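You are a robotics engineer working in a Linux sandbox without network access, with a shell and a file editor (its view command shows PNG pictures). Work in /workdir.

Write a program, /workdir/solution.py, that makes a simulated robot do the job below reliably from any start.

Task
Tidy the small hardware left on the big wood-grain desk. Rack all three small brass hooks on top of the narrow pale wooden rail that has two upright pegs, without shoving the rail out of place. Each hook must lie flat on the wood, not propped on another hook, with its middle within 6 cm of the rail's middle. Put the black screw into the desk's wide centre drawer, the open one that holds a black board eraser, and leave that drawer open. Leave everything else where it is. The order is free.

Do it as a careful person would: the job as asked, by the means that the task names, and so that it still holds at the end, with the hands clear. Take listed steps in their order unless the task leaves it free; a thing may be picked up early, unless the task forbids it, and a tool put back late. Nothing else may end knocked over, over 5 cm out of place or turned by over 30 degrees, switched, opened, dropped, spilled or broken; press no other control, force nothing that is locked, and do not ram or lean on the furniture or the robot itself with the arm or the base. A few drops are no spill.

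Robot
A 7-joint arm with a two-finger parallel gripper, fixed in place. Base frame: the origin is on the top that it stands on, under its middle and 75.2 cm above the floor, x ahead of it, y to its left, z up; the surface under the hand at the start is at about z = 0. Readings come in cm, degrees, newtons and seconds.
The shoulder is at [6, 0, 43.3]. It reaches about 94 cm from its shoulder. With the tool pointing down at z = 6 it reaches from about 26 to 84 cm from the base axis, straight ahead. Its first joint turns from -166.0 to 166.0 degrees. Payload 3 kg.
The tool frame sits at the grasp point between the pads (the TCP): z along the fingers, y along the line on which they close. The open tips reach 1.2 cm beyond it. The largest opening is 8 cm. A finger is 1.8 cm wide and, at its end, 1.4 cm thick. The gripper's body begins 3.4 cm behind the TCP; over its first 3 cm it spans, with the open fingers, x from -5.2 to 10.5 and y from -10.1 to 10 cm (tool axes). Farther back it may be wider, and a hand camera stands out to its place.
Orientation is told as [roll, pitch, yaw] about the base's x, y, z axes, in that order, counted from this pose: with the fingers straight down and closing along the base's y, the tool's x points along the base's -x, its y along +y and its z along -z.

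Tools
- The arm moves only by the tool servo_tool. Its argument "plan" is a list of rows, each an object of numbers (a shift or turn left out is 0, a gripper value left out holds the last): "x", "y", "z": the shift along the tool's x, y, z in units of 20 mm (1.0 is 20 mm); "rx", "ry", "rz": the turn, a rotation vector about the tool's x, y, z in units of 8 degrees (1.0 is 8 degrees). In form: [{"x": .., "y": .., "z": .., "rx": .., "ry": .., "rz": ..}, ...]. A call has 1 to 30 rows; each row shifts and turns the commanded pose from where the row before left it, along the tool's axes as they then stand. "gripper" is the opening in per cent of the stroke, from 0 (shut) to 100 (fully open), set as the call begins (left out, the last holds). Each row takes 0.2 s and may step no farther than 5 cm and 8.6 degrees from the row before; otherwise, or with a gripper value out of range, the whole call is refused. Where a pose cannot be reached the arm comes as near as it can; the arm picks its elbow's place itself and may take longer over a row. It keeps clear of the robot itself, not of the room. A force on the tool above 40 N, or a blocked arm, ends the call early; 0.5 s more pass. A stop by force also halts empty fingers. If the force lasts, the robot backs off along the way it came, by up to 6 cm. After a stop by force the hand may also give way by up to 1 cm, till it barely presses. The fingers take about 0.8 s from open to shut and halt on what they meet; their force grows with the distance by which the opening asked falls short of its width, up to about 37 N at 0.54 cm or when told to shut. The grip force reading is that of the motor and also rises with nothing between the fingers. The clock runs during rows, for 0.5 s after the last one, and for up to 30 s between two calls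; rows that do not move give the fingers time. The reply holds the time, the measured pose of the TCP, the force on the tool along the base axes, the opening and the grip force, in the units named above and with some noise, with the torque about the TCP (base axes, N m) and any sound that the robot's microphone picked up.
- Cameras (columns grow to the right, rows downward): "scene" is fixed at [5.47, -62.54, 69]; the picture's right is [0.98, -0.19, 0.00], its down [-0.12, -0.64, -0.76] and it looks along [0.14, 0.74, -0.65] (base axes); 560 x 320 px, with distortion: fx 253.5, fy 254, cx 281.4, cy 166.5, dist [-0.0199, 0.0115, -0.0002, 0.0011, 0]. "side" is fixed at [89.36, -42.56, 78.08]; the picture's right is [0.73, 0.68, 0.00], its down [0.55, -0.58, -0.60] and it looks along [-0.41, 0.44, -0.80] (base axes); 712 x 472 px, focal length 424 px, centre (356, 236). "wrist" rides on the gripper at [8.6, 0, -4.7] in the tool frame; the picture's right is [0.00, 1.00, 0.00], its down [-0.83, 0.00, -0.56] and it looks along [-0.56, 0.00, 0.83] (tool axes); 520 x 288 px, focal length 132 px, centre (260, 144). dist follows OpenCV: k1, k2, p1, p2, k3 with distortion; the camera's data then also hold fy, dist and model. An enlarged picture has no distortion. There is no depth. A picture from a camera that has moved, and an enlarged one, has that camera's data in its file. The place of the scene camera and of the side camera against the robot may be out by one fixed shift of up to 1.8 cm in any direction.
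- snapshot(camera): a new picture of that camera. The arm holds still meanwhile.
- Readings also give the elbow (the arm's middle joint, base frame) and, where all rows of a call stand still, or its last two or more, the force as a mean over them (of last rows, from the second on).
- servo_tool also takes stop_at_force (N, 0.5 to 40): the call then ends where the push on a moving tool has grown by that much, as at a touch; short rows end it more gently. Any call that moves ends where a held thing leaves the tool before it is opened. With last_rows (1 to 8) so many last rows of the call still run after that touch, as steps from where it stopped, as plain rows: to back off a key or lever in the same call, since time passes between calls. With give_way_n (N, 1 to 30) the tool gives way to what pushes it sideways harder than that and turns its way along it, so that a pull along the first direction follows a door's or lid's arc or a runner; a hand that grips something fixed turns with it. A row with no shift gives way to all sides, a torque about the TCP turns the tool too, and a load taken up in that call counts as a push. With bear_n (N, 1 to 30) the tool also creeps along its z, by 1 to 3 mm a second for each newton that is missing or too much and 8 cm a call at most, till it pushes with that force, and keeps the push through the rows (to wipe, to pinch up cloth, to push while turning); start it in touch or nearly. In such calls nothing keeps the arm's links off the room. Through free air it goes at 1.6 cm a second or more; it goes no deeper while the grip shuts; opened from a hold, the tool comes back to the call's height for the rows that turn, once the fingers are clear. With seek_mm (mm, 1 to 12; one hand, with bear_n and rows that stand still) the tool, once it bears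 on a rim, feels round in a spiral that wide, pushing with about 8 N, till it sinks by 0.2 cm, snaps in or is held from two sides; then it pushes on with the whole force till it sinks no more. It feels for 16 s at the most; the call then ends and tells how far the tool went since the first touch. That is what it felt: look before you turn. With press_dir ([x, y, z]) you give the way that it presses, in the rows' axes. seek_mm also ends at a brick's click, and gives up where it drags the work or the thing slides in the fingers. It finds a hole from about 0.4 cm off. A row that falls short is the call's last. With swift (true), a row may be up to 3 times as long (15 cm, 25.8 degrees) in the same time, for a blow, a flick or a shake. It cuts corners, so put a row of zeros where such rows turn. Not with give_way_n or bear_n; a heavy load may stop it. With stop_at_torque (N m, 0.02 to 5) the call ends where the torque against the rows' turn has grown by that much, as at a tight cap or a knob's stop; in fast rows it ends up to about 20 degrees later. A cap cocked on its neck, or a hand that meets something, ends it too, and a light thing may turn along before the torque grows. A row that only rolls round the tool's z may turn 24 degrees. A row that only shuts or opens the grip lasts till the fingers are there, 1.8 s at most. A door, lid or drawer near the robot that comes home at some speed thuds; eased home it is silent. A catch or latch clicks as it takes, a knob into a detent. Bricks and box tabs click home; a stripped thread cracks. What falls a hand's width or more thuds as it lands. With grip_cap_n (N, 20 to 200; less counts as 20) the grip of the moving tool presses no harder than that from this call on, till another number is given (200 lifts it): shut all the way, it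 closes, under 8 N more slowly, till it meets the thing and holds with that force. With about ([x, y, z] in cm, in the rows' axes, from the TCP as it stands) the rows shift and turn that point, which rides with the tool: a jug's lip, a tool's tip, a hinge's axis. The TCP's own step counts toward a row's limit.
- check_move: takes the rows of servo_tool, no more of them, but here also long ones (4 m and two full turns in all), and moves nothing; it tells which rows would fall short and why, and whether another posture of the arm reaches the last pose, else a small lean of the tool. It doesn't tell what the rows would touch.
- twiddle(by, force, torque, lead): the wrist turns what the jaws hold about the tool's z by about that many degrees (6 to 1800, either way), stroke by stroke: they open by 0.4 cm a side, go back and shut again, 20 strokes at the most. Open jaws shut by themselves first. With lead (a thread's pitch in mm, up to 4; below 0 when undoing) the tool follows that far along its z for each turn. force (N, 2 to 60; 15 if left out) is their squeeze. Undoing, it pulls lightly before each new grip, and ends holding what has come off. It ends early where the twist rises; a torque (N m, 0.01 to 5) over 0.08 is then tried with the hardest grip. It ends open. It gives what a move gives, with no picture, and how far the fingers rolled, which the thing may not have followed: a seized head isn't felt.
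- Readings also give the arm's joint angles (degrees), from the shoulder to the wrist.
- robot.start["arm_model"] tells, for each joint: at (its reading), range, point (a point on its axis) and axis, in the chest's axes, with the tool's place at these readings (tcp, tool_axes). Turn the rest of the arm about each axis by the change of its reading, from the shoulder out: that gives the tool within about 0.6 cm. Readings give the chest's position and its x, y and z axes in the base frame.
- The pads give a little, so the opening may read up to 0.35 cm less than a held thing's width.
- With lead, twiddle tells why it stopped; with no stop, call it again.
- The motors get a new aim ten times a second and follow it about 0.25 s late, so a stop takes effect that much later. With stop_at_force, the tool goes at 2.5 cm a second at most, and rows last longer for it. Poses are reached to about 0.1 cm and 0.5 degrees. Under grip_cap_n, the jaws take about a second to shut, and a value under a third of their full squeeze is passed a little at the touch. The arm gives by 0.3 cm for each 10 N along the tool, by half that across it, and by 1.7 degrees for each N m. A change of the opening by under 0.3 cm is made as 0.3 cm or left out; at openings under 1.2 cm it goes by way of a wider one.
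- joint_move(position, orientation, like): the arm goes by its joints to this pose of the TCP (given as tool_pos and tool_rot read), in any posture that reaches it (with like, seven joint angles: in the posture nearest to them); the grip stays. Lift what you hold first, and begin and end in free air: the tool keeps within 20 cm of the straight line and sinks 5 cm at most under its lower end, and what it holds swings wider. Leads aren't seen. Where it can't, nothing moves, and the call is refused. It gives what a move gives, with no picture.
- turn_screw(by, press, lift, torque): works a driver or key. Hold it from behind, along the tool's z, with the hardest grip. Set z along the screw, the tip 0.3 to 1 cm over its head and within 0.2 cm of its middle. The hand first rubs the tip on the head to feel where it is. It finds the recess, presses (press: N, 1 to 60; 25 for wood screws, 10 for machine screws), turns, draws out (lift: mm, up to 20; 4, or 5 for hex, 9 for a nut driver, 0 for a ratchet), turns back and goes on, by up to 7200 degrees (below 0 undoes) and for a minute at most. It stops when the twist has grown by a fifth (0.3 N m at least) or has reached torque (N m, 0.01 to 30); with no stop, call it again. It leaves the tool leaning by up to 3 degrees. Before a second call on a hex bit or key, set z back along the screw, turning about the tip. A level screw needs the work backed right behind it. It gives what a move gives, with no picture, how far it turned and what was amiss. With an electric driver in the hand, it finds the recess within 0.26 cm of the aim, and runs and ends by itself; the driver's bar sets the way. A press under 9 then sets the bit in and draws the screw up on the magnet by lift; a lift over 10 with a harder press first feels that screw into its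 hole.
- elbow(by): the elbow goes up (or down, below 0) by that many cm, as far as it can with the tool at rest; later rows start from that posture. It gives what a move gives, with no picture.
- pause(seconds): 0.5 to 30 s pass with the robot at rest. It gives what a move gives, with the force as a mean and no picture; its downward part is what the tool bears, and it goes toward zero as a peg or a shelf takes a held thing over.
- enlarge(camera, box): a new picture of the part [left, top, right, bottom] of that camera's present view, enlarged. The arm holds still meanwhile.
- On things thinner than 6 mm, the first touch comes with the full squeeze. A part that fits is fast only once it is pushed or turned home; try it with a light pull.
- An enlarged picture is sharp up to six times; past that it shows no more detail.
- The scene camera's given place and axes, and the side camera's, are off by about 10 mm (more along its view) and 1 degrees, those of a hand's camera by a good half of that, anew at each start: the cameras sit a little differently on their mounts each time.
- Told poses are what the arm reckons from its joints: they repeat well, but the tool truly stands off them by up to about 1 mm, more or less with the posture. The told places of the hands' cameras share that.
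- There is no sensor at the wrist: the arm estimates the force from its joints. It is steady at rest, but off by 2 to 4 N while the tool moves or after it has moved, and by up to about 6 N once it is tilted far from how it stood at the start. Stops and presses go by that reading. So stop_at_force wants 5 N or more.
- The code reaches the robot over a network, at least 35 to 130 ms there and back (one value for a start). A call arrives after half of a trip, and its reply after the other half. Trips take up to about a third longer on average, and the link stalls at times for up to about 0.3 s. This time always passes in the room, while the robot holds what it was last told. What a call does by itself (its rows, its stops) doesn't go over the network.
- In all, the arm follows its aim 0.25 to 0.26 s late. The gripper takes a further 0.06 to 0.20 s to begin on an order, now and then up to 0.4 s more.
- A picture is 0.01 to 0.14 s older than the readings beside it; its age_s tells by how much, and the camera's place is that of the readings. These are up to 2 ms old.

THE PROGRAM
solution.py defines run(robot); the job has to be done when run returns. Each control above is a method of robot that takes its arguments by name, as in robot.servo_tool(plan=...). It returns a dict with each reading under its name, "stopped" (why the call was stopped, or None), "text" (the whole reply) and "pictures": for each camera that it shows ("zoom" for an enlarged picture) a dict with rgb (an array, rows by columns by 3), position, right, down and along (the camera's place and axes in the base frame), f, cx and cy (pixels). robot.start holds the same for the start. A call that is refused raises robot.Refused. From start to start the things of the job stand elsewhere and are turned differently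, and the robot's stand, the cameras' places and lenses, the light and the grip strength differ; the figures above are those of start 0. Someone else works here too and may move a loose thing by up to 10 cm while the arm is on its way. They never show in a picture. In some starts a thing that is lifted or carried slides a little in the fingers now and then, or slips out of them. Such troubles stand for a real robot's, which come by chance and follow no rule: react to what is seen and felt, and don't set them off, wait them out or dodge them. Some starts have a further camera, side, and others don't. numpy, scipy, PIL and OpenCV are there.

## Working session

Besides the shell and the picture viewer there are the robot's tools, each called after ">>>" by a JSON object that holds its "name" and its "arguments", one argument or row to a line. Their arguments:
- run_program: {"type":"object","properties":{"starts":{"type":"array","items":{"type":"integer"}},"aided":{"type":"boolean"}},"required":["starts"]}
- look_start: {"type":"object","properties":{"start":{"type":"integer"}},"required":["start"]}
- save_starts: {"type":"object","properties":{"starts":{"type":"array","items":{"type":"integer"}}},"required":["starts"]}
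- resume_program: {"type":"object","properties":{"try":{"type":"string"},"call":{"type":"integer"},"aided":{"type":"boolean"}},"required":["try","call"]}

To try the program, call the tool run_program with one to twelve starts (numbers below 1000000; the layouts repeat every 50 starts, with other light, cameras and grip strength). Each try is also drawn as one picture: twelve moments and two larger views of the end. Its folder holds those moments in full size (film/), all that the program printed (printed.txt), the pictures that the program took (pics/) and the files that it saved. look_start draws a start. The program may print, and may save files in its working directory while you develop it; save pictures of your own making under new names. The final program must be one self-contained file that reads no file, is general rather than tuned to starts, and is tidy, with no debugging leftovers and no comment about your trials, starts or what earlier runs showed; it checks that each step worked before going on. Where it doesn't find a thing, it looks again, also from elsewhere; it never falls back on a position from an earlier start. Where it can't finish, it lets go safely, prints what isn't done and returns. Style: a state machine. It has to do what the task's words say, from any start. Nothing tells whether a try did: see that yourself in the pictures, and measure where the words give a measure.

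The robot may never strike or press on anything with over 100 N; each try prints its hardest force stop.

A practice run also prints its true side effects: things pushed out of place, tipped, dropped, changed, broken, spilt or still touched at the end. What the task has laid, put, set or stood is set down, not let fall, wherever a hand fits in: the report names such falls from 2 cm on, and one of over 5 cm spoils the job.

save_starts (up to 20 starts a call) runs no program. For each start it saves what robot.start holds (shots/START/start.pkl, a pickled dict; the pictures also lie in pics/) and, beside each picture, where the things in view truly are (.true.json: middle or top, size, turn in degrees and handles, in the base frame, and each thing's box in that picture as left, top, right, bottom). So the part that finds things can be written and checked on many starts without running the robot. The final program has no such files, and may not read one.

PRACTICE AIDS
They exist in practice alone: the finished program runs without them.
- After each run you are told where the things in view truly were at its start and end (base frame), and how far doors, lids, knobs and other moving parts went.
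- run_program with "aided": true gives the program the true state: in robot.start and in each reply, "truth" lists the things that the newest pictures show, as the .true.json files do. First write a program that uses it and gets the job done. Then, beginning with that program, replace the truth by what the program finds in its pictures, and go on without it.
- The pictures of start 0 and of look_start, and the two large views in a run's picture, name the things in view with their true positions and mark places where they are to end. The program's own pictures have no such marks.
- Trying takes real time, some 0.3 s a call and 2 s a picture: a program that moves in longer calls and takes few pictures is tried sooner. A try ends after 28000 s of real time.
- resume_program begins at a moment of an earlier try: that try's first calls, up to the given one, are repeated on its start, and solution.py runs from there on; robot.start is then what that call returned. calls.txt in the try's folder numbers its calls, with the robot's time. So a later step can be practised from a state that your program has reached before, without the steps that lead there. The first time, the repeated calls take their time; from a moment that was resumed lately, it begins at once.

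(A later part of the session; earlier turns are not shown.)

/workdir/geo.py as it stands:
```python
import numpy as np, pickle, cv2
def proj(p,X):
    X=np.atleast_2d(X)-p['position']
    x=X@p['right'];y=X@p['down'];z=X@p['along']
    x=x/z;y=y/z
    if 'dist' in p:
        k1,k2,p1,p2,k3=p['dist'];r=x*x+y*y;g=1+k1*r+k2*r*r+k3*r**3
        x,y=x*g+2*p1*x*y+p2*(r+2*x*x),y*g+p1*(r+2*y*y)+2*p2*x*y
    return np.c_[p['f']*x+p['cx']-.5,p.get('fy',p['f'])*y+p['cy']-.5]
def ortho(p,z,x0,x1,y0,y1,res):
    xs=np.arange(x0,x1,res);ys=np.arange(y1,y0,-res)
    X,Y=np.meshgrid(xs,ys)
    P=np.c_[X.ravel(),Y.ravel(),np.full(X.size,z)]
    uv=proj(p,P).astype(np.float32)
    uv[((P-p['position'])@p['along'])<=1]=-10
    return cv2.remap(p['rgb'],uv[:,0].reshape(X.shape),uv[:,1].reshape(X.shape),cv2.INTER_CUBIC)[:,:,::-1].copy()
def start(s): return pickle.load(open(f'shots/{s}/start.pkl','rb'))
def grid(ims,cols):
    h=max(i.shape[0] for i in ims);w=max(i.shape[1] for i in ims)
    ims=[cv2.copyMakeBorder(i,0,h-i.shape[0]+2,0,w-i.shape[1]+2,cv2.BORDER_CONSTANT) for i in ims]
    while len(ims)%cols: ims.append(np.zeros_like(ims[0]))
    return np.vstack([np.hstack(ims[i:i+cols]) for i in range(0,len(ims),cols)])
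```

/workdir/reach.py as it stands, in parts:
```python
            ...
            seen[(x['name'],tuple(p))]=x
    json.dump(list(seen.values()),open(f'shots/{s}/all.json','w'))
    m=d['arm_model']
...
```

View /workdir/view/a.png

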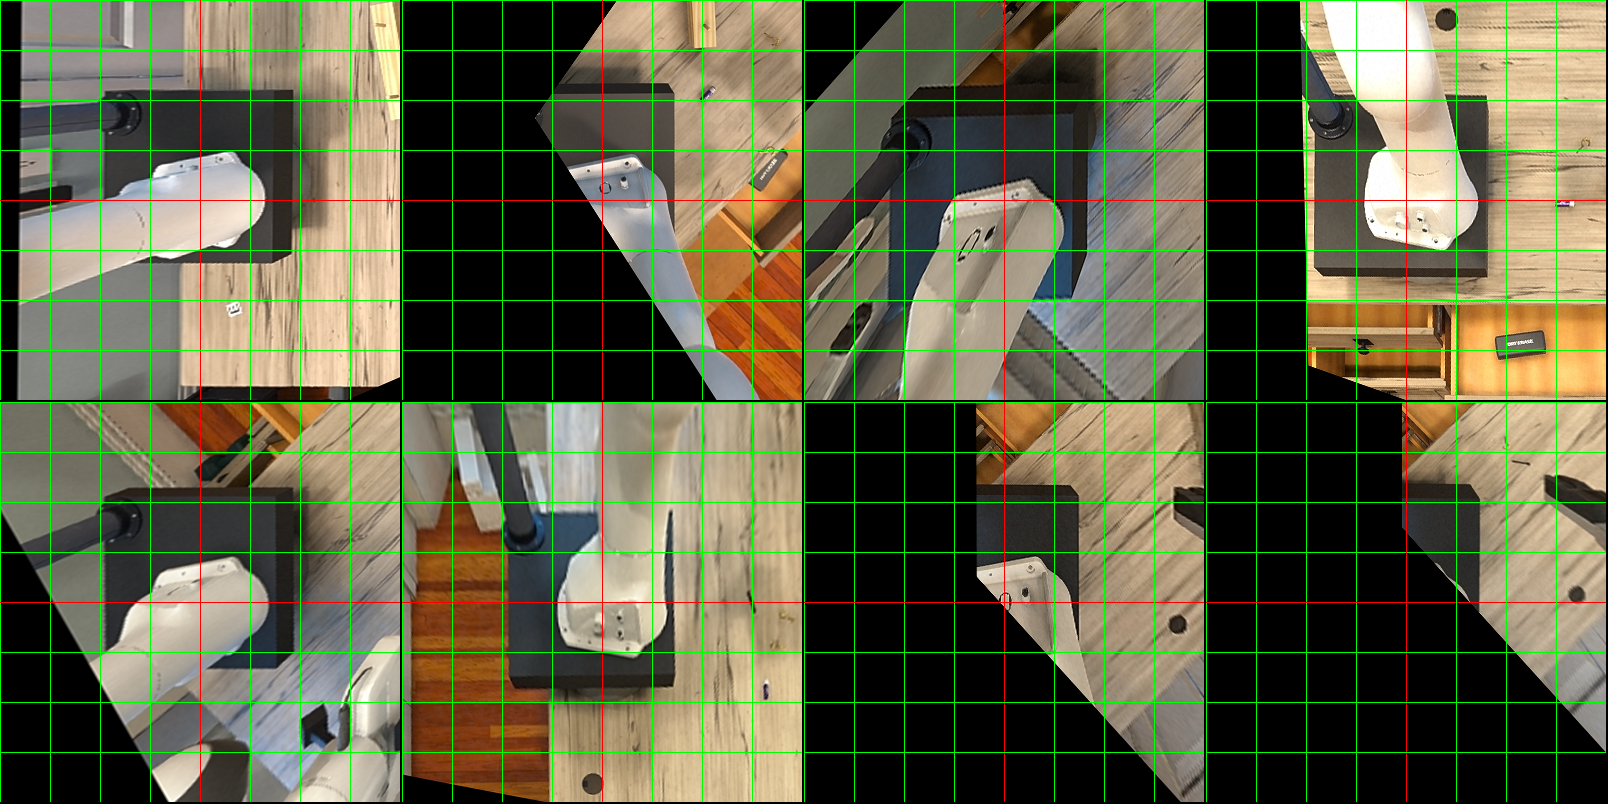

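```bash
cd /workdir; python3 -c "
from geo import *
log=pickle.load(open('runs/003_start0/log.pkl','rb'))
pics=[r['pictures'].get('zoom') for t,r in log if r['pictures'].get('zoom')]
ims=[]
for p,c,z,a in [(pics[3],(41.3,1.8),0.13,161),(pics[5],(35.1,12.6),0.4,-72)]:
    im=ortho(p,z,c[0]-3.5,c[0]+3.5,c[1]-3.5,c[1]+3.5,0.01)
    M=cv2.getRotationMatrix2D((350,350),-a,1); im=cv2.warpAffine(im,M,(700,700))
    for k in range(0,700,50):
        cv2.line(im,(k,0),(k,700),(0,160,0) if k!=350 else (0,0,255),1);cv2.line(im,(0,k),(700,k),(0,160,0) if k!=350 else (0,0,255),1)
    ims.append(im)
cv2.imwrite('view/a.png',grid(ims,2))
"
```

```text
(no output)
```

View /workdir/view/a.png

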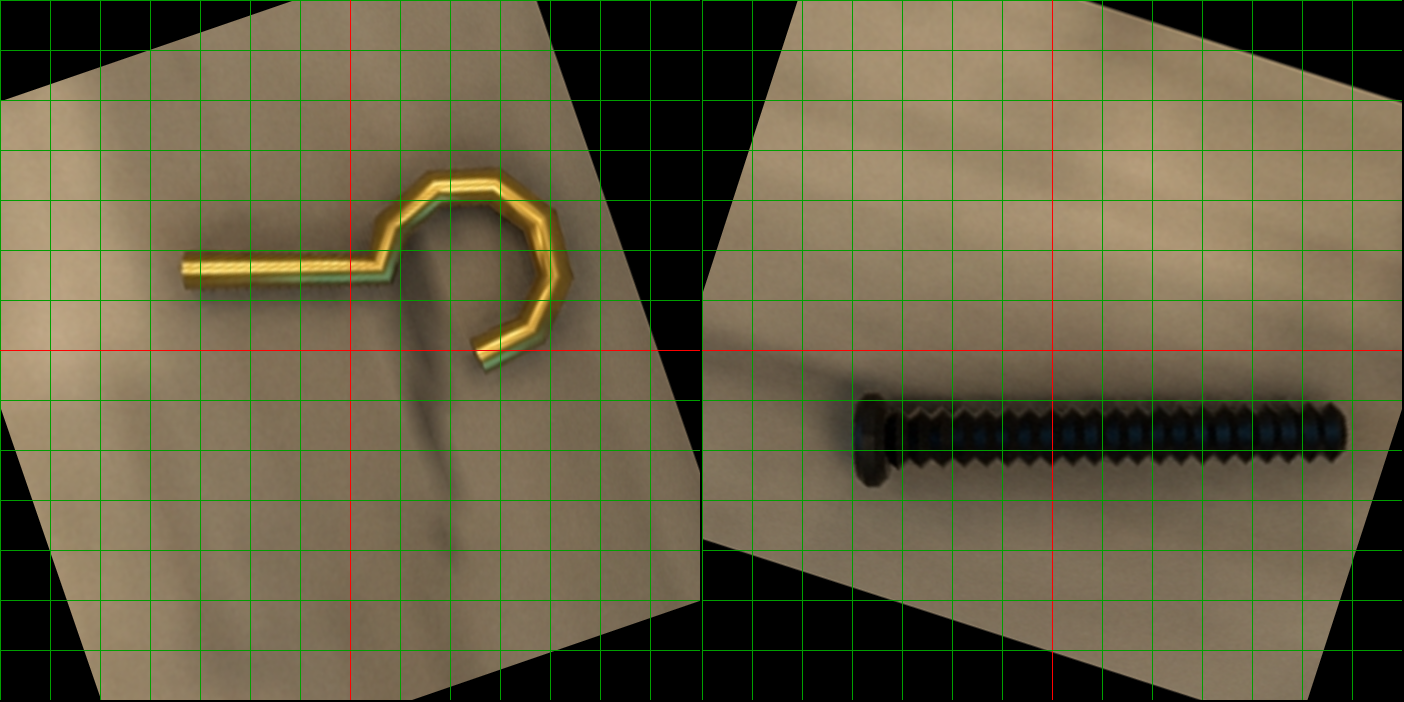

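```bash
mkdir -p /workdir/dev; cd /workdir/dev; cat > probe_lib.py <<'E'
import numpy as np, pickle, time, cv2
from scipy.spatial.transform import Rotation as Rot
R0=np.diag([-1.,1,-1])
def rot(axis,deg): return Rot.from_rotvec(np.radians(deg)*np.asarray(axis,float)).as_matrix()
Z=np.array([0,0,1.])
def tool(yaw,tilt=0): return rot(Z,yaw)@rot([0,1,0],-tilt)@R0
class A:
    def __init__(s,robot):
        s.r=robot; s.last=robot.start; s.log=[]
    @property
    def p(s): return np.array(s.last['tool_pos'])
    @property
    def R(s): return Rot.from_euler('xyz',s.last['tool_rot'],degrees=True).as_matrix()@R0
    def rows(s,poses,p=None,R=None):
        p=s.p if p is None else p; R=s.R if R is None else R
        out=[]
        for p1,R1 in poses:
            d=R.T@(np.array(p1)-p)/2; w=np.degrees(Rot.from_matrix(R.T@R1).as_rotvec())/8
            out.append(dict(zip(['x','y','z','rx','ry','rz'],map(float,[*d,*w])))); p,R=np.array(p1),R1
        return out
    def line(s,p1,R1,step=4.5,p=None,R=None):
        p=s.p if p is None else p; R=s.R if R is None else R
        p1=np.array(p1,float)
        w=Rot.from_matrix(R.T@R1).as_rotvec()
        n=int(max(np.linalg.norm(p1-p)/step,np.degrees(np.linalg.norm(w))/8))+1
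        return [(p+(p1-p)*t,R@Rot.from_rotvec(w*t).as_matrix()) for t in np.arange(1,n+1)/n]
    def go(s,p1,R1,step=4.5,tag='',**kw):
        rows=s.rows(s.line(p1,R1,step))
        for i in range(0,len(rows),30):
            s.last=s.r.servo_tool(plan=rows[i:i+30],**kw)
        s.show(f'go {tag} {np.round(p1,2)}')
    def grip(s,g,n=1,**kw):
        s.last=s.r.servo_tool(plan=[{}]*n,gripper=g,**kw); s.show(f'grip {g}')
    def show(s,tag):
        l=s.last
        print(tag,'t',l['clock'],l['tool_pos'],l['tool_rot'],'F',l['wrist_force'],l.get('mean force',''),'w',l['grip_width'],l['finger_force'],l['joint angles'],l['stopped'],[k for k in l if k not in KN])
    def zoom(s,cam,X,k,tag=''):
        if cam=='wrist': u=np.array(X); W,H=520,288
        else:
            c=s.r.start['pictures'][cam]; d=np.array(X)-c['position']
            u=np.array([d@c['right'],d@c['down']])/(d@c['along'])*c['f']+[c['cx'],c['cy']]; H,W=c['rgb'].shape[:2]
        h=np.array([W,H])/k/2; u=np.clip(u,h,[W,H]-h)
        r=s.r.enlarge(camera=cam,box=[float(v) for v in [*(u-h),*(u+h)]])
        s.log.append((tag,r['pictures']['zoom'],dict(s.last),r.get('truth')))
        return r
    def save(s): pickle.dump(s.log,open('log.pkl','wb'))
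KN=['stopped', 'text', 'clock', 'tool_pos', 'tool_rot', 'wrist_force', 'mean force', 'moment', 'grip_width', 'finger_force', 'joint angles', 'elbow', "joints allow a turn about the tool's z of", 'chest position', 'chest axes', 'truth', 'pictures']
E
cat > p2.py <<'E'
def run(robot):
    a=A(robot)
    a.go([45,12.6,15],tool(0))
    for r in (18,20,21,22,24):
        for t in (0,-10,-20):
            c=robot.check_move(plan=a.rows([([6+r,0,15],tool(0,t)),([6+r,0,1.3],tool(0,t))]))
            print(r,t,c['text'])
    for r,t in [(76,0),(77,0),(78,0),(80,10),(81,10),(82,20),(83,20),(83,30),(84,30),(85,30),(84,40),(84.5,40),(85,40)]:
        c=robot.check_move(plan=a.rows([([70,0,15],tool(0,t)),([6+r,0,1.4],tool(0,t))]))
        print(r,t,c['text'])
    for yaw in (0,90):
        a.go([50,25,15],tool(yaw))
        a.zoom('side',[50,25,22],2.5,'hand')
    a.zoom('side',[50,25,15],6,'tips')
    c=np.array([50.3,12.6,0]);yaw=-23
    for k,(off,w) in enumerate([(0.9,45),(-1.0,25),(-1.0,25)]):
        d=np.array([np.cos(np.radians(yaw)),np.sin(np.radians(yaw)),0])
        if k==2: off=1.0
        g=c+off*d
        a.go(g+[0,0,6],tool(yaw+180*(k==2)),gripper=w)
        a.go(g+[0,0,2],tool(yaw+180*(k==2)))
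        a.zoom('wrist',[260,190],4,'pre')
        a.go(g+[0,0,0.6],tool(yaw+180*(k==2)),step=0.15,stop_at_force=5,tag='touch')
        print(a.last['text'])
        a.go(a.p+[0,0,0.04],a.R,tag='ease')
        a.grip(0,2,**({'grip_cap_n':20} if k else {}))
        a.zoom('wrist',[260,190],4,'closed')
        a.go(a.p+[0,0,5],a.R,tag='lift')
        a.zoom('wrist',[260,190],4,'lift')
        r=a.zoom('side',a.p,6,'lift')
        print([t for t in r['truth'] if t['name']=='cup hook'][0])
        a.go(a.p+[0,0,-4.3],a.R,tag='down')
        a.go(a.p+[0,0,-1.5],a.R,step=0.15,stop_at_force=5,tag='touch')
        a.grip(w,2)
        a.go(a.p+[0,0,5],a.R,tag='lift')
        r=a.zoom('wrist',[260,150],4,'after')
        t=[t for t in r['truth'] if t['name']=='cup hook'][0];print(t)
        c[:2]=t['centre'][:2];yaw=t['yaw']
    a.save()
E
cat probe_lib.py p2.py > ../solution.py
```

```text
(no output)
```

>>> {"name": "run_program", "arguments": {
  "starts": [1],
  "aided": true
}}

```text
start 1: the program ran to its end; ended at 53 s after 79 calls; force stops 0; side effects: hook is still touched; picture: runs/004_start1/film.png
truly, at the start (base frame, cm): cup hook middle [50.3, 12.6, 0.2], turned -23.0 degrees; dowel rail middle [32.0, 27.6, 1.5], turned 101.0 degrees; cup hook middle [44.0, 42.1, 0.2], turned -95.0 degrees; cup hook middle [38.2, 60.3, 0.2], turned -175.0 degrees; cabinet screw middle [27.0, 62.8, 0.5], turned -89.0 degrees; center drawer top [60.0, 35.0, -8.7], turned 90.0 degrees; right rail dowel middle [30.5, 35.5, 3.6], slid to 0.0 (shut 0.0, open 1.2); left rail dowel middle [33.5, 19.7, 3.6], slid to 0.0 (shut 0.0, open 1.2)
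truly, at the end (base frame, cm): cup hook middle [50.4, 12.5, 5.2], turned -22.0 degrees; dowel rail middle [32.0, 27.6, 1.5], turned 101.0 degrees; cup hook middle [44.0, 42.1, 0.2], turned -95.0 degrees; cup hook middle [38.2, 60.3, 0.2], turned -175.0 degrees; cabinet screw middle [27.0, 62.8, 0.5], turned -89.0 degrees; center drawer top [60.0, 35.0, -8.7], turned 90.0 degrees; AAA battery middle [45.1, 13.0, 0.5], turned 90.0 degrees; board eraser middle [62.0, 21.0, -7.2], turned 98.0 degrees; left rail dowel middle [33.5, 19.7, 3.6], slid to 0.0 (shut 0.0, open 1.2); center drawer middle [57.7, 35.0, -8.2], slid to 24.0 (shut 0.0, open 30.0); right rail dowel middle [30.5, 35.5, 3.6], slid to 0.0 (shut 0.0, open 1.2); left top drawer middle [39.2, -18.5, -10.3], slid to 7.8 (shut 0.0, open 38.0)
truly, parts that move: right rail dowel slides from 0 (shut) to 12 (open) mm: 0 at the start, 0 to 0 on the way, 0 at the end; left rail dowel slides from 0 (shut) to 12 (open) mm: 0 at the start, 0 to 0 on the way, 0 at the end; center drawer slides from 0 (shut) to 300 (open) mm: 240 at the start, 240 to 240 on the way, 240 at the end; left top drawer slides from 0 (shut) to 380 (open) mm: 78 at the start, 78 to 78 on the way, 78 at the end; left middle drawer slides from 0 (shut) to 380 (open) mm: 170 at the start, 170 to 170 on the way, 170 at the end
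.4, -0.2, -0.1]  w 2.0 0.1 [-1.1, 44.8, 8.2, 130.0, -46.6, 7.7, -105.7] None []
go touch [51.32 12.21  0.6 ] t 44.7 [51.29, 12.23, 1.25] [0.1, -0.3, 157.1] F [0.9, -3.0, 0.5]  w 1.92 19.5 [-1.1, 46.2, 8.2, 128.9, -46.6, 8.0, -106.1] stopped in row 7: the force on the tool changed by as much as was asked; the commanded pose now lies on the row's line, as far along as the tool got ['stopped in row 7']
clock: 44.7
tool_pos: [51.29, 12.23, 1.25]
tool_rot: [0.1, -0.3, 157.1]
wrist_force: [0.9, -3.0, 0.5]
moment: [0.24, -0.03, 0.08]
grip_width: 1.92
finger_force: 19.5
joint angles: [-1.1, 46.2, 8.2, 128.9, -46.6, 8.0, -106.1]
elbow: [34.49, 0.62, 59.32]
joints allow a turn about the tool's z of: [310.0, -120.0]
chest position: [-0.0, -0.01, 43.3]
chest axes: [[1.0, 0.0, 0.0], [0.0, 1.0, 0.0], [0.0, 0.0, 1.0]]
stopped in row 7: the force on the tool changed by as much as was asked; the commanded pose now lies on the row's line, as far along as the tool got
go ease [51.29 12.23  1.29] t 45.5 [51.3, 12.22, 1.25] [0.1, -0.3, 157.1] F [1.2, -3.0, 0.1]  w 1.92 18.9 [-1.1, 46.2, 8.2, 128.9, -46.7, 8.0, -106.1] None []
grip 0 t 46.4 [51.3, 12.22, 1.25] [0.1, -0.3, 157.1] F [1.1, -3.1, 0.0] [1.1, -3.09, 0.01] w 1.92 18.7 [-1.1, 46.2, 8.2, 128.9, -46.7, 8.0, -106.1] None []
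go lift [51.3  12.22  6.25] t 47.4 [51.23, 12.18, 6.29] [0.1, -0.3, 157.1] F [2.0, -1.7, -1.7]  w 1.92 18.6 [-6.8, 38.1, 14.3, 133.9, -43.7, 12.6, -109.4] None []
{'name': 'cup hook', 'centre': [50.4, 12.5, 5.2], 'size': [4.1, 2.3, 0.6], 'yaw': -22.0, 'tilt': 0, 'foot_top_z': [4.9, 5.5]}
go down [51.23 12.18  1.99] t 48.3 [51.33, 12.12, 2.02] [0.0, -0.3, 157.1] F [-0.8, -1.4, 0.2]  w 1.92 19.3 [-2.3, 45.1, 9.2, 129.5, -47.0, 8.7, -106.2] None []
go touch [51.33 12.12  0.52] t 50.2 [51.28, 12.21, 1.27] [0.1, -0.3, 157.1] F [-0.1, -0.4, -1.2]  w 1.92 18.6 [-1.5, 46.2, 8.4, 128.8, -47.4, 8.2, -105.6] stopped in row 7: the force on the tool changed by as much as was asked; the commanded pose now lies on the row's line, as far along as the tool got ['stopped in row 7']
grip 25 t 51.7 [51.28, 12.21, 1.26] [0.1, -0.3, 157.1] F [0.0, -0.2, -1.0] [0.0, -0.25, -1.03] w 1.96 8.8 [-1.5, 46.3, 8.4, 128.8, -47.4, 8.2, -105.6] None []
go lift [51.28 12.21  6.26] t 52.6 [51.24, 12.14, 6.28] [0.1, -0.3, 157.0] F [0.7, 0.3, -1.0]  w 1.96 8.7 [-7.2, 38.2, 14.6, 133.8, -44.3, 12.8, -109.1] None []
{'name': 'cup hook', 'centre': [50.4, 12.5, 5.2], 'size': [4.1, 2.3, 0.6], 'yaw': -22.0, 'tilt': 0, 'foot_top_z': [4.9, 5.5]}
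```

```bash
cd /workdir; head -34 runs/004_start1/printed.txt | cut -c1-200; grep -E "^(go|grip|\{)" runs/004_start1/printed.txt | sed -n 4,30p | cut -c1-190;  python3 -c "
from geo import *
log=pickle.load(open('runs/004_start1/log.pkl','rb'))
cv2.imwrite('view/a.png',grid([l[1]['rgb'][:,:,::-1] for l in log[:3]],3))
cv2.imwrite('view/b.png',grid([cv2.resize(l[1]['rgb'][:,:,::-1],(390,216)) for l in log[3:]],5))
"
```

```text
go  [45.  12.6 15. ] t 3.5 [44.98, 12.62, 15.04] [0.0, 0.0, 0.0] F [-0.2, -1.7, 0.0]  w 7.99 0.0 [30.4, 15.5, -9.8, 152.8, 12.3, 12.2, 8.9] None []
18 0 would fall short: row 1, 2 (row 1: joint 4 at its end (1 is at the shoulder); short by 4.9 cm and 0.0 degrees; no clear posture reaches the last pose from here; it does with the tool turned by [0
18 -10 would fall short: row 1, 2 (row 1: joint 4 at its end (1 is at the shoulder); short by 3.6 cm and 1.0 degrees; no clear posture reaches the last pose from here; it does with the tool turned by 
18 -20 would fall short: row 2 (row 2: the arm would meet the robot's body; short by 6.7 cm and 0.0 degrees; another posture of the arm reaches the last pose)
20 0 would fall short: row 1, 2 (row 1: joint 4 at its end (1 is at the shoulder); short by 2.3 cm and 0.0 degrees; another posture of the arm reaches the last pose)
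20 -10 would fall short: row 1 (row 1: joint 4 at its end (1 is at the shoulder); short by 1.1 cm and 0.0 degrees; another posture of the arm reaches the last pose)
20 -20 every row is in reach
21 0 would fall short: row 1, 2 (row 1: joint 4 at its end (1 is at the shoulder); short by 1.1 cm and 0.0 degrees; another posture of the arm reaches the last pose)
21 -10 every row is in reach
21 -20 every row is in reach
22 0 every row is in reach
22 -10 every row is in reach
22 -20 every row is in reach
24 0 every row is in reach
24 -10 every row is in reach
24 -20 every row is in reach
76 0 every row is in reach
77 0 every row is in reach
78 0 would fall short: row 2 (row 2: the arm is stretched; short by 0.5 cm and 0.0 degrees; no clear posture reaches the last pose from here; it does with the tool turned by [0.0, -30.0, 0.0] degrees 
80 10 every row is in reach
81 10 would fall short: row 2 (row 2: the arm is stretched; short by 0.6 cm and 0.0 degrees; no clear posture reaches the last pose from here)
82 20 every row is in reach
83 20 would fall short: row 2 (row 2: the arm is stretched; short by 0.4 cm and 0.0 degrees; no clear posture reaches the last pose from here)
83 30 every row is in reach
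84 30 every row is in reach
85 30 would fall short: row 2 (row 2: joint 2 at its end (1 is at the shoulder); short by 0.9 cm and 0.0 degrees; no clear posture reaches the last pose from here)
84 40 every row is in reach
84.5 40 every row is in reach
85 40 would fall short: row 2 (row 2: joint 2 at its end (1 is at the shoulder); short by 0.4 cm and 0.0 degrees; no clear posture reaches the last pose from here)
go  [50 25 15] t 6.0 [49.94, 25.05, 14.94] [-0.2, 0.1, -0.1] F [0.9, -1.0, -1.5]  w 7.99 0.1 [41.8, 24.9, -10.5, 134.7, 11.7, 21.5, 21.4] None []
go  [50 25 15] t 9.8 [50.09, 24.87, 15.05] [-0.1, -0.1, 90.1] F [0.4, 0.0, 0.9]  w 7.99 0.0 [20.5, 24.5, 7.7, 135.0, -9.0, 20.8, -54.1] None []
go  [51.13 12.25  6.  ] t 13.5 [51.16, 12.3, 5.97] [0.2, 0.1, -23.2] F [0.6, -0.9, -1.8]  w 3.63 0.0 [27.2, 37.1, -6.7, 135.6, 29.5, 8.5, 15.9] None []
go  [51.13 12.25  2.  ] t 14.2 [51.08, 12.3, 2.05] [0.1, 0.1, -22.9] F [1.2, -0.1, -0.7]  w 3.63 0.1 [24.1, 43.8, -3.3, 132.1, 30.3, 4.8, 14.4] None []
go touch [51.13 12.25  0.6 ] t 16.4 [51.1, 12.26, 1.26] [0.1, 0.1, -22.9] F [0.1, -1.4, -1.0]  w 3.63 0.0 [23.5, 45.2, -2.8, 131.3, 30.3, 4.2, 14.2] stopped in row 8: the force on the tool changed by 
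go  [51.13 12.25  6.  ] t 13.5 [51.16, 12.3, 5.97] [0.2, 0.1, -23.2] F [0.6, -0.9, -1.8]  w 3.63 0.0 [27.2, 37.1, -6.7, 135.6, 29.5, 8.5, 15.9] None []
go  [51.13 12.25  2.  ] t 14.2 [51.08, 12.3, 2.05] [0.1, 0.1, -22.9] F [1.2, -0.1, -0.7]  w 3.63 0.1 [24.1, 43.8, -3.3, 132.1, 30.3, 4.8, 14.4] None []
go touch [51.13 12.25  0.6 ] t 16.4 [51.1, 12.26, 1.26] [0.1, 0.1, -22.9] F [0.1, -1.4, -1.0]  w 3.63 0.0 [23.5, 45.2, -2.8, 131.3, 30.3, 4.2, 14.2] stopped in row 8: the force on the tool c
grip_width: 3.63
go ease [51.1  12.26  1.3 ] t 17.1 [51.1, 12.27, 1.26] [0.1, 0.1, -23.0] F [0.1, -1.3, -1.1]  w 3.63 0.0 [23.5, 45.2, -2.8, 131.3, 30.3, 4.1, 14.2] None []
grip 0 t 18.3 [51.1, 12.26, 1.26] [0.1, 0.1, -22.9] F [0.3, -1.5, -1.1] [0.27, -1.45, -1.16] w 1.92 20.7 [23.5, 45.2, -2.8, 131.3, 30.3, 4.1, 14.2] None []
go lift [51.1  12.26  6.26] t 19.3 [51.09, 12.25, 6.32] [-0.2, -0.1, -23.0] F [0.6, -1.4, -1.1]  w 1.92 20.7 [28.1, 36.5, -7.5, 136.0, 28.8, 8.9, 16.5] None []
{'name': 'cup hook', 'centre': [50.3, 12.6, 5.3], 'size': [4.1, 2.3, 0.6], 'yaw': -23.0, 'tilt': 0, 'foot_top_z': [5.0, 5.6]}
go down [51.09 12.25  2.02] t 20.2 [51.17, 12.28, 2.01] [-0.1, -0.2, -23.0] F [2.1, -0.1, -1.4]  w 1.92 21.2 [24.5, 43.9, -3.7, 132.0, 29.9, 4.8, 15.0] None []
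go touch [51.17 12.28  0.51] t 22.2 [51.12, 12.25, 1.26] [-0.2, -0.1, -23.0] F [1.3, -1.9, -0.7]  w 1.92 21.5 [23.9, 45.2, -3.2, 131.3, 29.9, 4.2, 14.8] stopped in row 7: the force on the to
grip 45 t 23.5 [51.13, 12.26, 1.26] [-0.2, -0.1, -23.0] F [0.3, -1.0, -0.7] [0.62, -1.4, -0.83] w 3.63 0.0 [23.9, 45.2, -3.2, 131.3, 29.9, 4.2, 14.8] None []
go lift [51.13 12.26  6.26] t 24.5 [51.06, 12.21, 6.24] [-0.1, -0.1, -22.9] F [0.5, -1.2, -0.8]  w 3.63 0.1 [27.7, 36.6, -7.2, 136.1, 28.7, 8.6, 16.4] None []
{'name': 'cup hook', 'centre': [50.3, 12.6, 0.2], 'size': [4.1, 2.3, 0.6], 'yaw': -23.0, 'tilt': 0, 'foot_top_z': [-0.1, 0.5]}
go  [49.38 12.99  6.  ] t 25.8 [49.4, 13.03, 5.99] [-0.1, -0.1, -22.9] F [0.6, -0.9, -0.6]  w 2.04 0.2 [28.3, 36.1, -5.9, 138.2, 29.6, 6.7, 17.0] None []
go  [49.38 12.99  2.  ] t 26.6 [49.38, 12.97, 2.01] [0.1, 0.1, -22.9] F [0.7, -1.2, -1.7]  w 2.04 0.1 [24.2, 43.1, -1.9, 134.6, 30.5, 2.7, 15.3] None []
go touch [49.38 12.99  0.6 ] t 28.6 [49.49, 13.02, 1.24] [0.1, 0.0, -22.9] F [0.4, -2.0, 0.9]  w 2.04 0.0 [23.7, 44.5, -1.4, 133.6, 30.5, 2.1, 15.2] stopped in row 7: the force on the tool c
grip_width: 2.04
go ease [49.49 13.02  1.28] t 29.4 [49.49, 13.02, 1.24] [0.1, 0.0, -22.9] F [0.4, -2.0, 0.7]  w 2.04 0.0 [23.7, 44.5, -1.4, 133.6, 30.5, 2.1, 15.2] None []
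grip 0 t 30.5 [49.39, 13.01, 1.25] [0.1, 0.0, -22.9] F [0.7, -0.7, -0.3] [0.6, -0.96, -0.12] w 0.3 21.6 [23.6, 44.5, -1.3, 133.8, 30.5, 2.0, 15.1] None []
go lift [49.39 13.01  6.25] t 31.6 [49.37, 12.97, 6.24] [0.1, 0.1, -22.9] F [-0.3, -1.7, -1.2]  w 0.3 20.7 [27.8, 35.6, -5.6, 138.5, 29.4, 6.9, 16.9] None []
{'name': 'cup hook', 'centre': [50.4, 12.6, 5.2], 'size': [4.1, 2.3, 0.6], 'yaw': -23.0, 'tilt': 0, 'foot_top_z': [5.0, 5.5]}
go down [49.37 12.97  1.94] t 32.4 [49.36, 13.01, 2.0] [0.1, 0.0, -22.9] F [0.3, 0.4, -2.1]  w 0.3 20.5 [24.1, 43.1, -1.7, 134.6, 30.3, 2.5, 15.4] None []
go touch [49.36 13.01  0.5 ] t 34.4 [49.4, 12.93, 1.23] [0.1, 0.0, -22.9] F [-0.5, -0.4, -0.1]  w 0.3 20.6 [23.5, 44.5, -1.3, 133.8, 30.3, 2.0, 15.2] stopped in row 7: the force on the tool 
grip 25 t 35.8 [49.4, 12.94, 1.24] [0.1, 0.0, -22.9] F [-0.7, -0.3, -0.3] [-0.65, -0.31, -0.26] w 1.96 0.0 [23.5, 44.5, -1.3, 133.8, 30.3, 2.0, 15.2] None []
go lift [49.4  12.94  6.24] t 36.7 [49.37, 13.03, 6.22] [0.2, 0.0, -22.9] F [2.9, -1.7, -1.6]  w 2.0 0.0 [27.7, 35.6, -5.4, 138.5, 29.4, 6.7, 17.0] None []
{'name': 'cup hook', 'centre': [50.4, 12.6, 0.2], 'size': [4.1, 2.3, 0.6], 'yaw': -23.0, 'tilt': 0, 'foot_top_z': [-0.1, 0.5]}
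go  [51.32 12.21  6.  ] t 41.9 [51.44, 12.17, 6.01] [0.3, 0.1, 156.9] F [0.4, -1.5, 0.0]  w 2.0 0.3 [-5.4, 38.4, 13.0, 133.5, -43.5, 12.1, -109.2] None []
```

View /workdir/view/a.png

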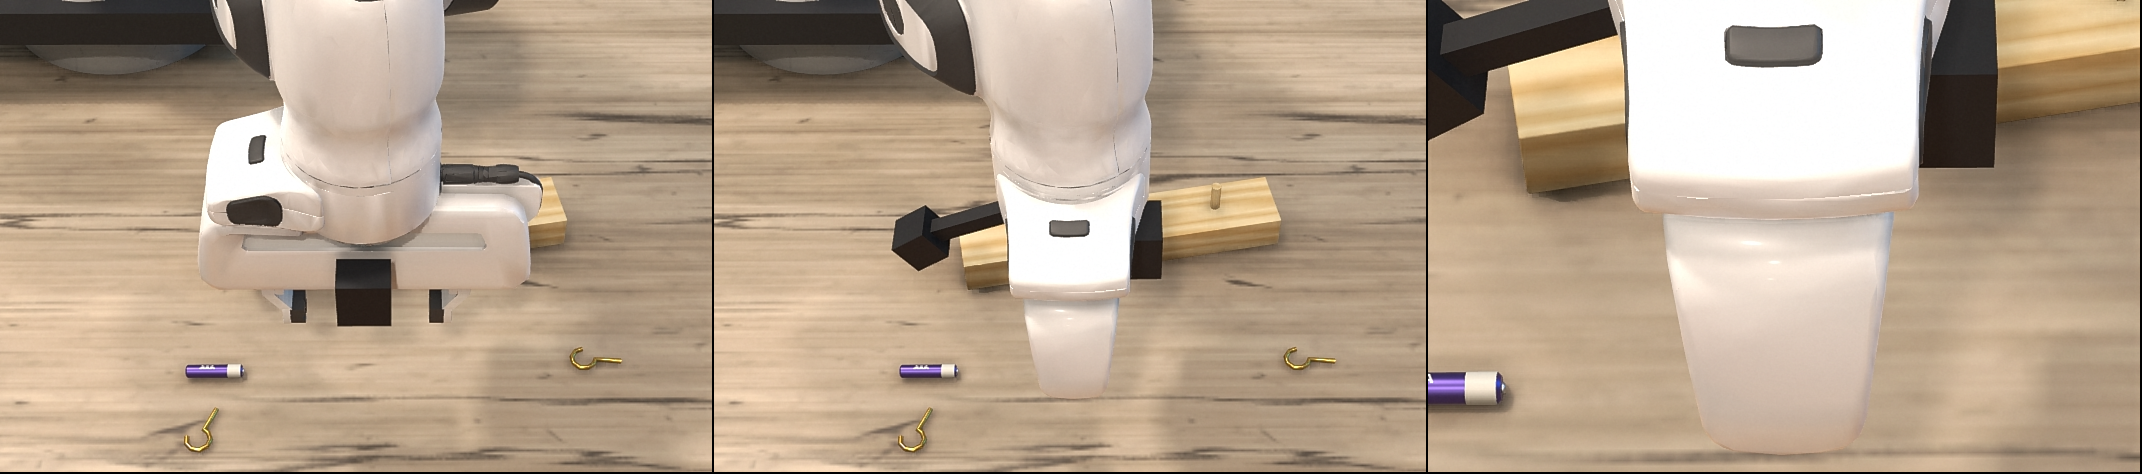

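View /workdir/view/b.png

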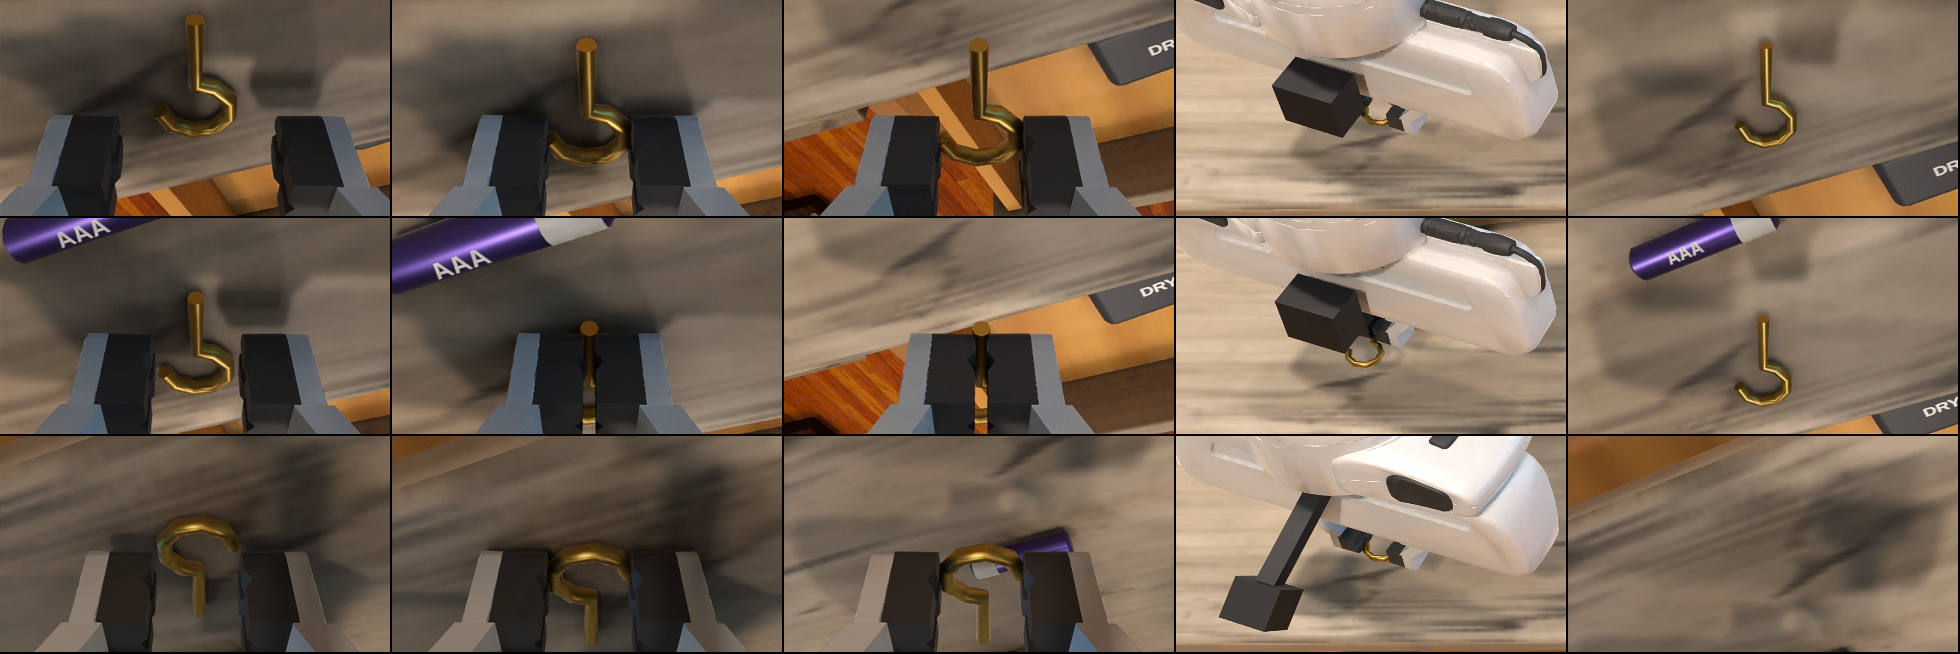

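```bash
cd /workdir; cat > deskmap.py <<'E'
from geo import *
import json
def frame(s):
    t=json.load(open(f'shots/{s}/all.json'))
    d=[x for x in t if 'top' in x][0]; a=np.radians(d['yaw']-90)
    R=np.array([[np.cos(a),-np.sin(a),0],[np.sin(a),np.cos(a),0],[0,0,1]])
    return np.array([*d['top'][:2],0]),R,t
def todesk(p,o,R):
    q=dict(p); q['position']=R.T@(p['position']-o)
    for k in('right','down','along'): q[k]=R.T@p[k]
    return q
if __name__=='__main__':
    ims=[];res=0.25
    for s in range(40):
        o,R,t=frame(s);d=start(s)
        for c in('side','scene'):
            im=ortho(todesk(d['pictures'][c],o,R),0,-110,40,-130,110,res).astype(np.float32)
            im[im.sum(2)==0]=np.nan; ims.append(im)
    im=np.nan_to_num(np.nanmedian(np.array(ims),0)).astype(np.uint8)
    px=lambda X:(int((X[0]+110)/res),int((110-X[1])/res))
    for s in range(40):
        o,R,t=frame(s);d=start(s)
        b=R.T@(np.array([6,0,0])-o); cv2.arrowedLine(im,px(b),px(b+R.T@[8,0,0]),(255,0,0),2)
        cv2.circle(im,px(R.T@(np.array(d['tool_pos'])-o)),3,(255,0,255),-1)
        for x in t:
            col={'cup hook':(0,255,255),'cabinet screw':(0,0,0),'dowel rail':(0,255,0),'AAA battery':(255,0,100)}.get(x['name'])
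            if col: cv2.circle(im,px(R.T@(np.array(x['centre'])-o)),3,col,-1)
    for v in range(-100,41,20): cv2.putText(im,str(v),px((v,105)),0,0.4,(255,255,255));cv2.line(im,px((v,104)),px((v,100)),(255,255,255))
    for v in range(-120,101,20): cv2.putText(im,str(v),px((-109,v)),0,0.4,(255,255,255))
    cv2.imwrite('view/a.png',im)
E
python3 deskmap.py 2>/dev/null
```

```text
(no output)
```

View /workdir/view/a.png

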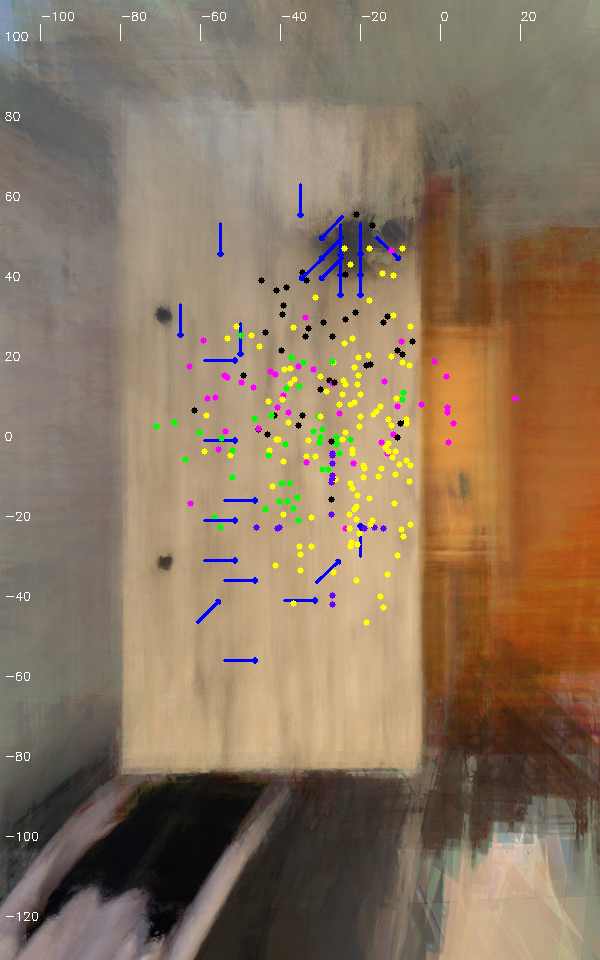

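```bash
cd /workdir/dev; cat > a_head.py <<'E'
"""Rack three brass hooks on the peg rail and put the black screw into the open drawer.

Lengths are in cm and angles in degrees, in the base frame; the desk top is z = 0.
A tool pose is the vector [x, y, z, yaw, lean_x, lean_y]: the hand camera looks toward yaw,
and the fingers lean from straight down toward (lean_x, lean_y).
"""
import itertools
from dataclasses import dataclass

import cv2
import numpy as np
from scipy import ndimage, optimize
from scipy.spatial.transform import Rotation

E
cat > b_geom.py <<'E'
# ---------------------------------------------------------------------------- geometry

TOOL_DOWN = np.diag([-1.0, 1.0, -1.0])
SHOULDER = np.array([6.0, 0.0, 43.3])


def unit(angle):
    """The horizontal unit vector(s) at this angle."""
    a = np.radians(angle)
    return np.stack([np.cos(a), np.sin(a)], axis=-1)


def angle_of(v):
    v = np.asarray(v)
    return np.degrees(np.arctan2(v[..., 1], v[..., 0]))


def wrap(angle, low=-180.0, period=360.0):
    return (angle - low) % period + low


def turned(points, angle):
    """Plane points turned about the origin."""
    c, s = unit(angle)
    return np.asarray(points, float) @ np.array([[c, s], [-s, c]])


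def at_height(points, z):
    points = np.asarray(points, float)
    return np.concatenate([points, np.broadcast_to(z, points.shape[:-1])[..., None]], axis=-1)


def radius(p):
    """Distance from the arm's first axis."""
    return np.linalg.norm(np.asarray(p)[..., :2] - SHOULDER[:2], axis=-1)


def azimuth(p):
    return angle_of(np.asarray(p)[..., :2] - SHOULDER[:2])


def within_radii(p, low, high):
    return SHOULDER[:2] + unit(azimuth(p)) * np.clip(radius(p), low, high)


def spin_of(pose):
    """The tool's yaw against the arm's direction, which the last joint has to supply."""
    return wrap(pose[..., 3] - azimuth(pose), -135.0)


def make_pose(xy, z, yaw, pitch=0.0):
    """A pose whose fingers lean by pitch toward yaw, so that they close along a level line."""
    return np.array([xy[0], xy[1], z, yaw, *(pitch * unit(yaw))])


def axes_of(pose):
    """The tool's axes, as matrix columns, for one pose or many."""
    pose = np.asarray(pose, float)
    zero = np.zeros(pose.shape[:-1])
    lean = Rotation.from_rotvec(np.stack([pose[..., 5], -pose[..., 4], zero], -1), degrees=True)
    yaw = Rotation.from_rotvec(np.stack([zero, zero, pose[..., 3]], -1), degrees=True)
    return (lean * yaw).as_matrix() @ TOOL_DOWN


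def pose_from(position, axes):
    fingers = axes[:, 2]
    lean = unit(angle_of(fingers)) * np.degrees(np.arccos(np.clip(-fingers[2], -1, 1)))
    upright = Rotation.from_rotvec([-lean[1], lean[0], 0], degrees=True).as_matrix() @ axes
    return np.array([*position, angle_of(-upright[:, 0]), *lean])


E
cat > probe3.py <<'E'
import time
class Arm:
    def __init__(self, robot):
        self.robot = robot; self.reading = robot.start
    @property
    def pose(self):
        axes = Rotation.from_euler("xyz", self.reading["tool_rot"], degrees=True).as_matrix()
        return pose_from(self.reading["tool_pos"], axes @ TOOL_DOWN)
    @staticmethod
    def leg(start, end, step):
        s0,s1=spin_of(start),spin_of(end)
        inner=min(32.0,radius(start),radius(end))
        n=int(max(np.linalg.norm(end[:3]-start[:3])/step,abs(s1-s0)/8))+1
        while True:
            t=np.linspace(0,1,n+1)[:,None]
            poses=start+(end-start)*t
            poses[:,:2]=SHOULDER[:2]+unit(azimuth(poses))*np.maximum(radius(poses),inner)[:,None]
            poses[:,3]=azimuth(poses)+s0+(s1-s0)*t[:,0]
            ax=Rotation.from_matrix(axes_of(poses))
            if np.linalg.norm(np.diff(poses[:,:3],axis=0),axis=1).max()<=step and np.degrees((ax[:-1].inv()*ax[1:]).magnitude()).max()<=8.4: return poses[1:]
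            n+=1+n//20
    def rows(self,*stops,step=4.8):
        poses=[self.pose]
        for s in stops: poses+=list(self.leg(poses[-1],s,step))
        poses=np.array(poses);ax=axes_of(poses)
        sh=np.einsum('nji,nj->ni',ax[:-1],np.diff(poses[:,:3],axis=0))/2
        tu=Rotation.from_matrix(ax[:-1].transpose(0,2,1)@ax[1:]).as_rotvec(degrees=True)/8
        return [dict(zip(("x","y","z","rx","ry","rz"),map(float,r))) for r in np.hstack([sh,tu])]
    def go(self,*stops,**kw):
        rows=self.rows(*stops)+[{}];t=time.time();c=self.reading['clock']
        for i in range(0,len(rows),30):
            self.reading=self.robot.servo_tool(plan=rows[i:i+30],**kw)
            if self.reading['stopped']: print('STOP',self.reading['stopped']);break
        e=self.pose-stops[-1];e[3]=wrap(e[3])
        print('go',np.round(stops[-1],1),'err',np.round(e,1),'q',np.round(self.reading['joint angles']),'sim %.1f real %.1f'%(self.reading['clock']-c,time.time()-t))
LENS=np.array([8.6,0,-4.7])
CAM=np.array([[0,1,0],[-.83,0,-.56],[-.56,0,.83]]).T
def lens_pose(xy,z,yaw,pitch):
    p=make_pose(xy,z,yaw,pitch); p[:3]-=axes_of(p)@LENS; return p
def run(robot):
    import json
    arm=Arm(robot);tags=[]
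    tr=robot.start['truth']
    def snap(tag):
        t=time.time();r=robot.snapshot(camera='wrist');tags.append((tag,arm.reading['tool_pos'],arm.reading['tool_rot'],r['truth']));print(tag,'%.1f'%(time.time()-t))
    def zoom(tag,pts):
        p=arm.pose;ax=axes_of(p);c=(pts-p[:3]-ax@LENS)@ax@CAM
        uv=c[:,:2]/c[:,2:]*132.2+[260,144]
        lo=np.clip(uv.min(0)-3,0,[520,288]);hi=np.clip(uv.max(0)+3,0,[520,288])
        t=time.time();r=robot.enlarge(camera='wrist',box=[float(v) for v in [*lo,*hi]]);tags.append((tag,arm.reading['tool_pos'],arm.reading['tool_rot'],r['truth']));print(tag,np.round(lo),np.round(hi),'%.1f'%(time.time()-t))
    p=arm.pose;xy=within_radii(p,38,50);az=azimuth(p)
    for s in (-90,0,90,180):
        arm.go(make_pose(xy,50,az+s));snap('over')
    d=[t for t in tr if 'top' in t][0];o=np.array(d['top'][:2]);out=d['yaw']-90
    g=np.stack(np.meshgrid(np.arange(-80,-4.9,3),np.arange(-83,83.1,3)),-1).reshape(-1,2)
    g=turned(g,out)+o;r=radius(g);a=azimuth(g)
    for lo,hi,n in((12,52,3),(52,92,5)):
        edges=np.linspace(-115,115,n+1)
        for k in (range(n) if n==3 else range(n-1,-1,-1)):
            m=(r>=lo)&(r<=hi)&(a>=edges[k])&(a<edges[k+1])
            if m.sum()<6: continue
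            c=within_radii(g[m].mean(0),32,62)
            arm.go(lens_pose(c,52,azimuth(c),-15));zoom('tile',at_height(g[m],0))
    def comfy(c,yaw):
        return min((yaw,yaw+180),key=lambda y:abs(wrap(y-azimuth(c)-45)))
    c=o+4*unit(out);c=within_radii(c,32,66)
    arm.go(lens_pose(c,35,comfy(c,out),-15));snap('drawer')
    rail=[t for t in tr if t['name']=='dowel rail'][0];c=within_radii(rail['centre'],30,66)
    for s in (0,180):
        arm.go(lens_pose(c,27,comfy(c,rail['yaw']+90) if s==0 else azimuth(c)+spin_of(arm.pose)+(130 if spin_of(arm.pose)<45 else -130),-10));snap('rail')
    for t in tr:
        if t['name'] in('cup hook','cabinet screw'):
            c=np.array(t['centre'][:2]);c2=within_radii(c,30,74)
            p=make_pose(c2,12,comfy(c2,t['yaw']));arm.go(p)
            zoom(t['name'],at_height(c+turned([[6,8],[6,-8],[-6,8],[-6,-8]],p[3]),0))
    json.dump(tags,open('tags.json','w'))
E
cat a_head.py b_geom.py probe3.py > ../solution.py
```

```text
(no output)
```

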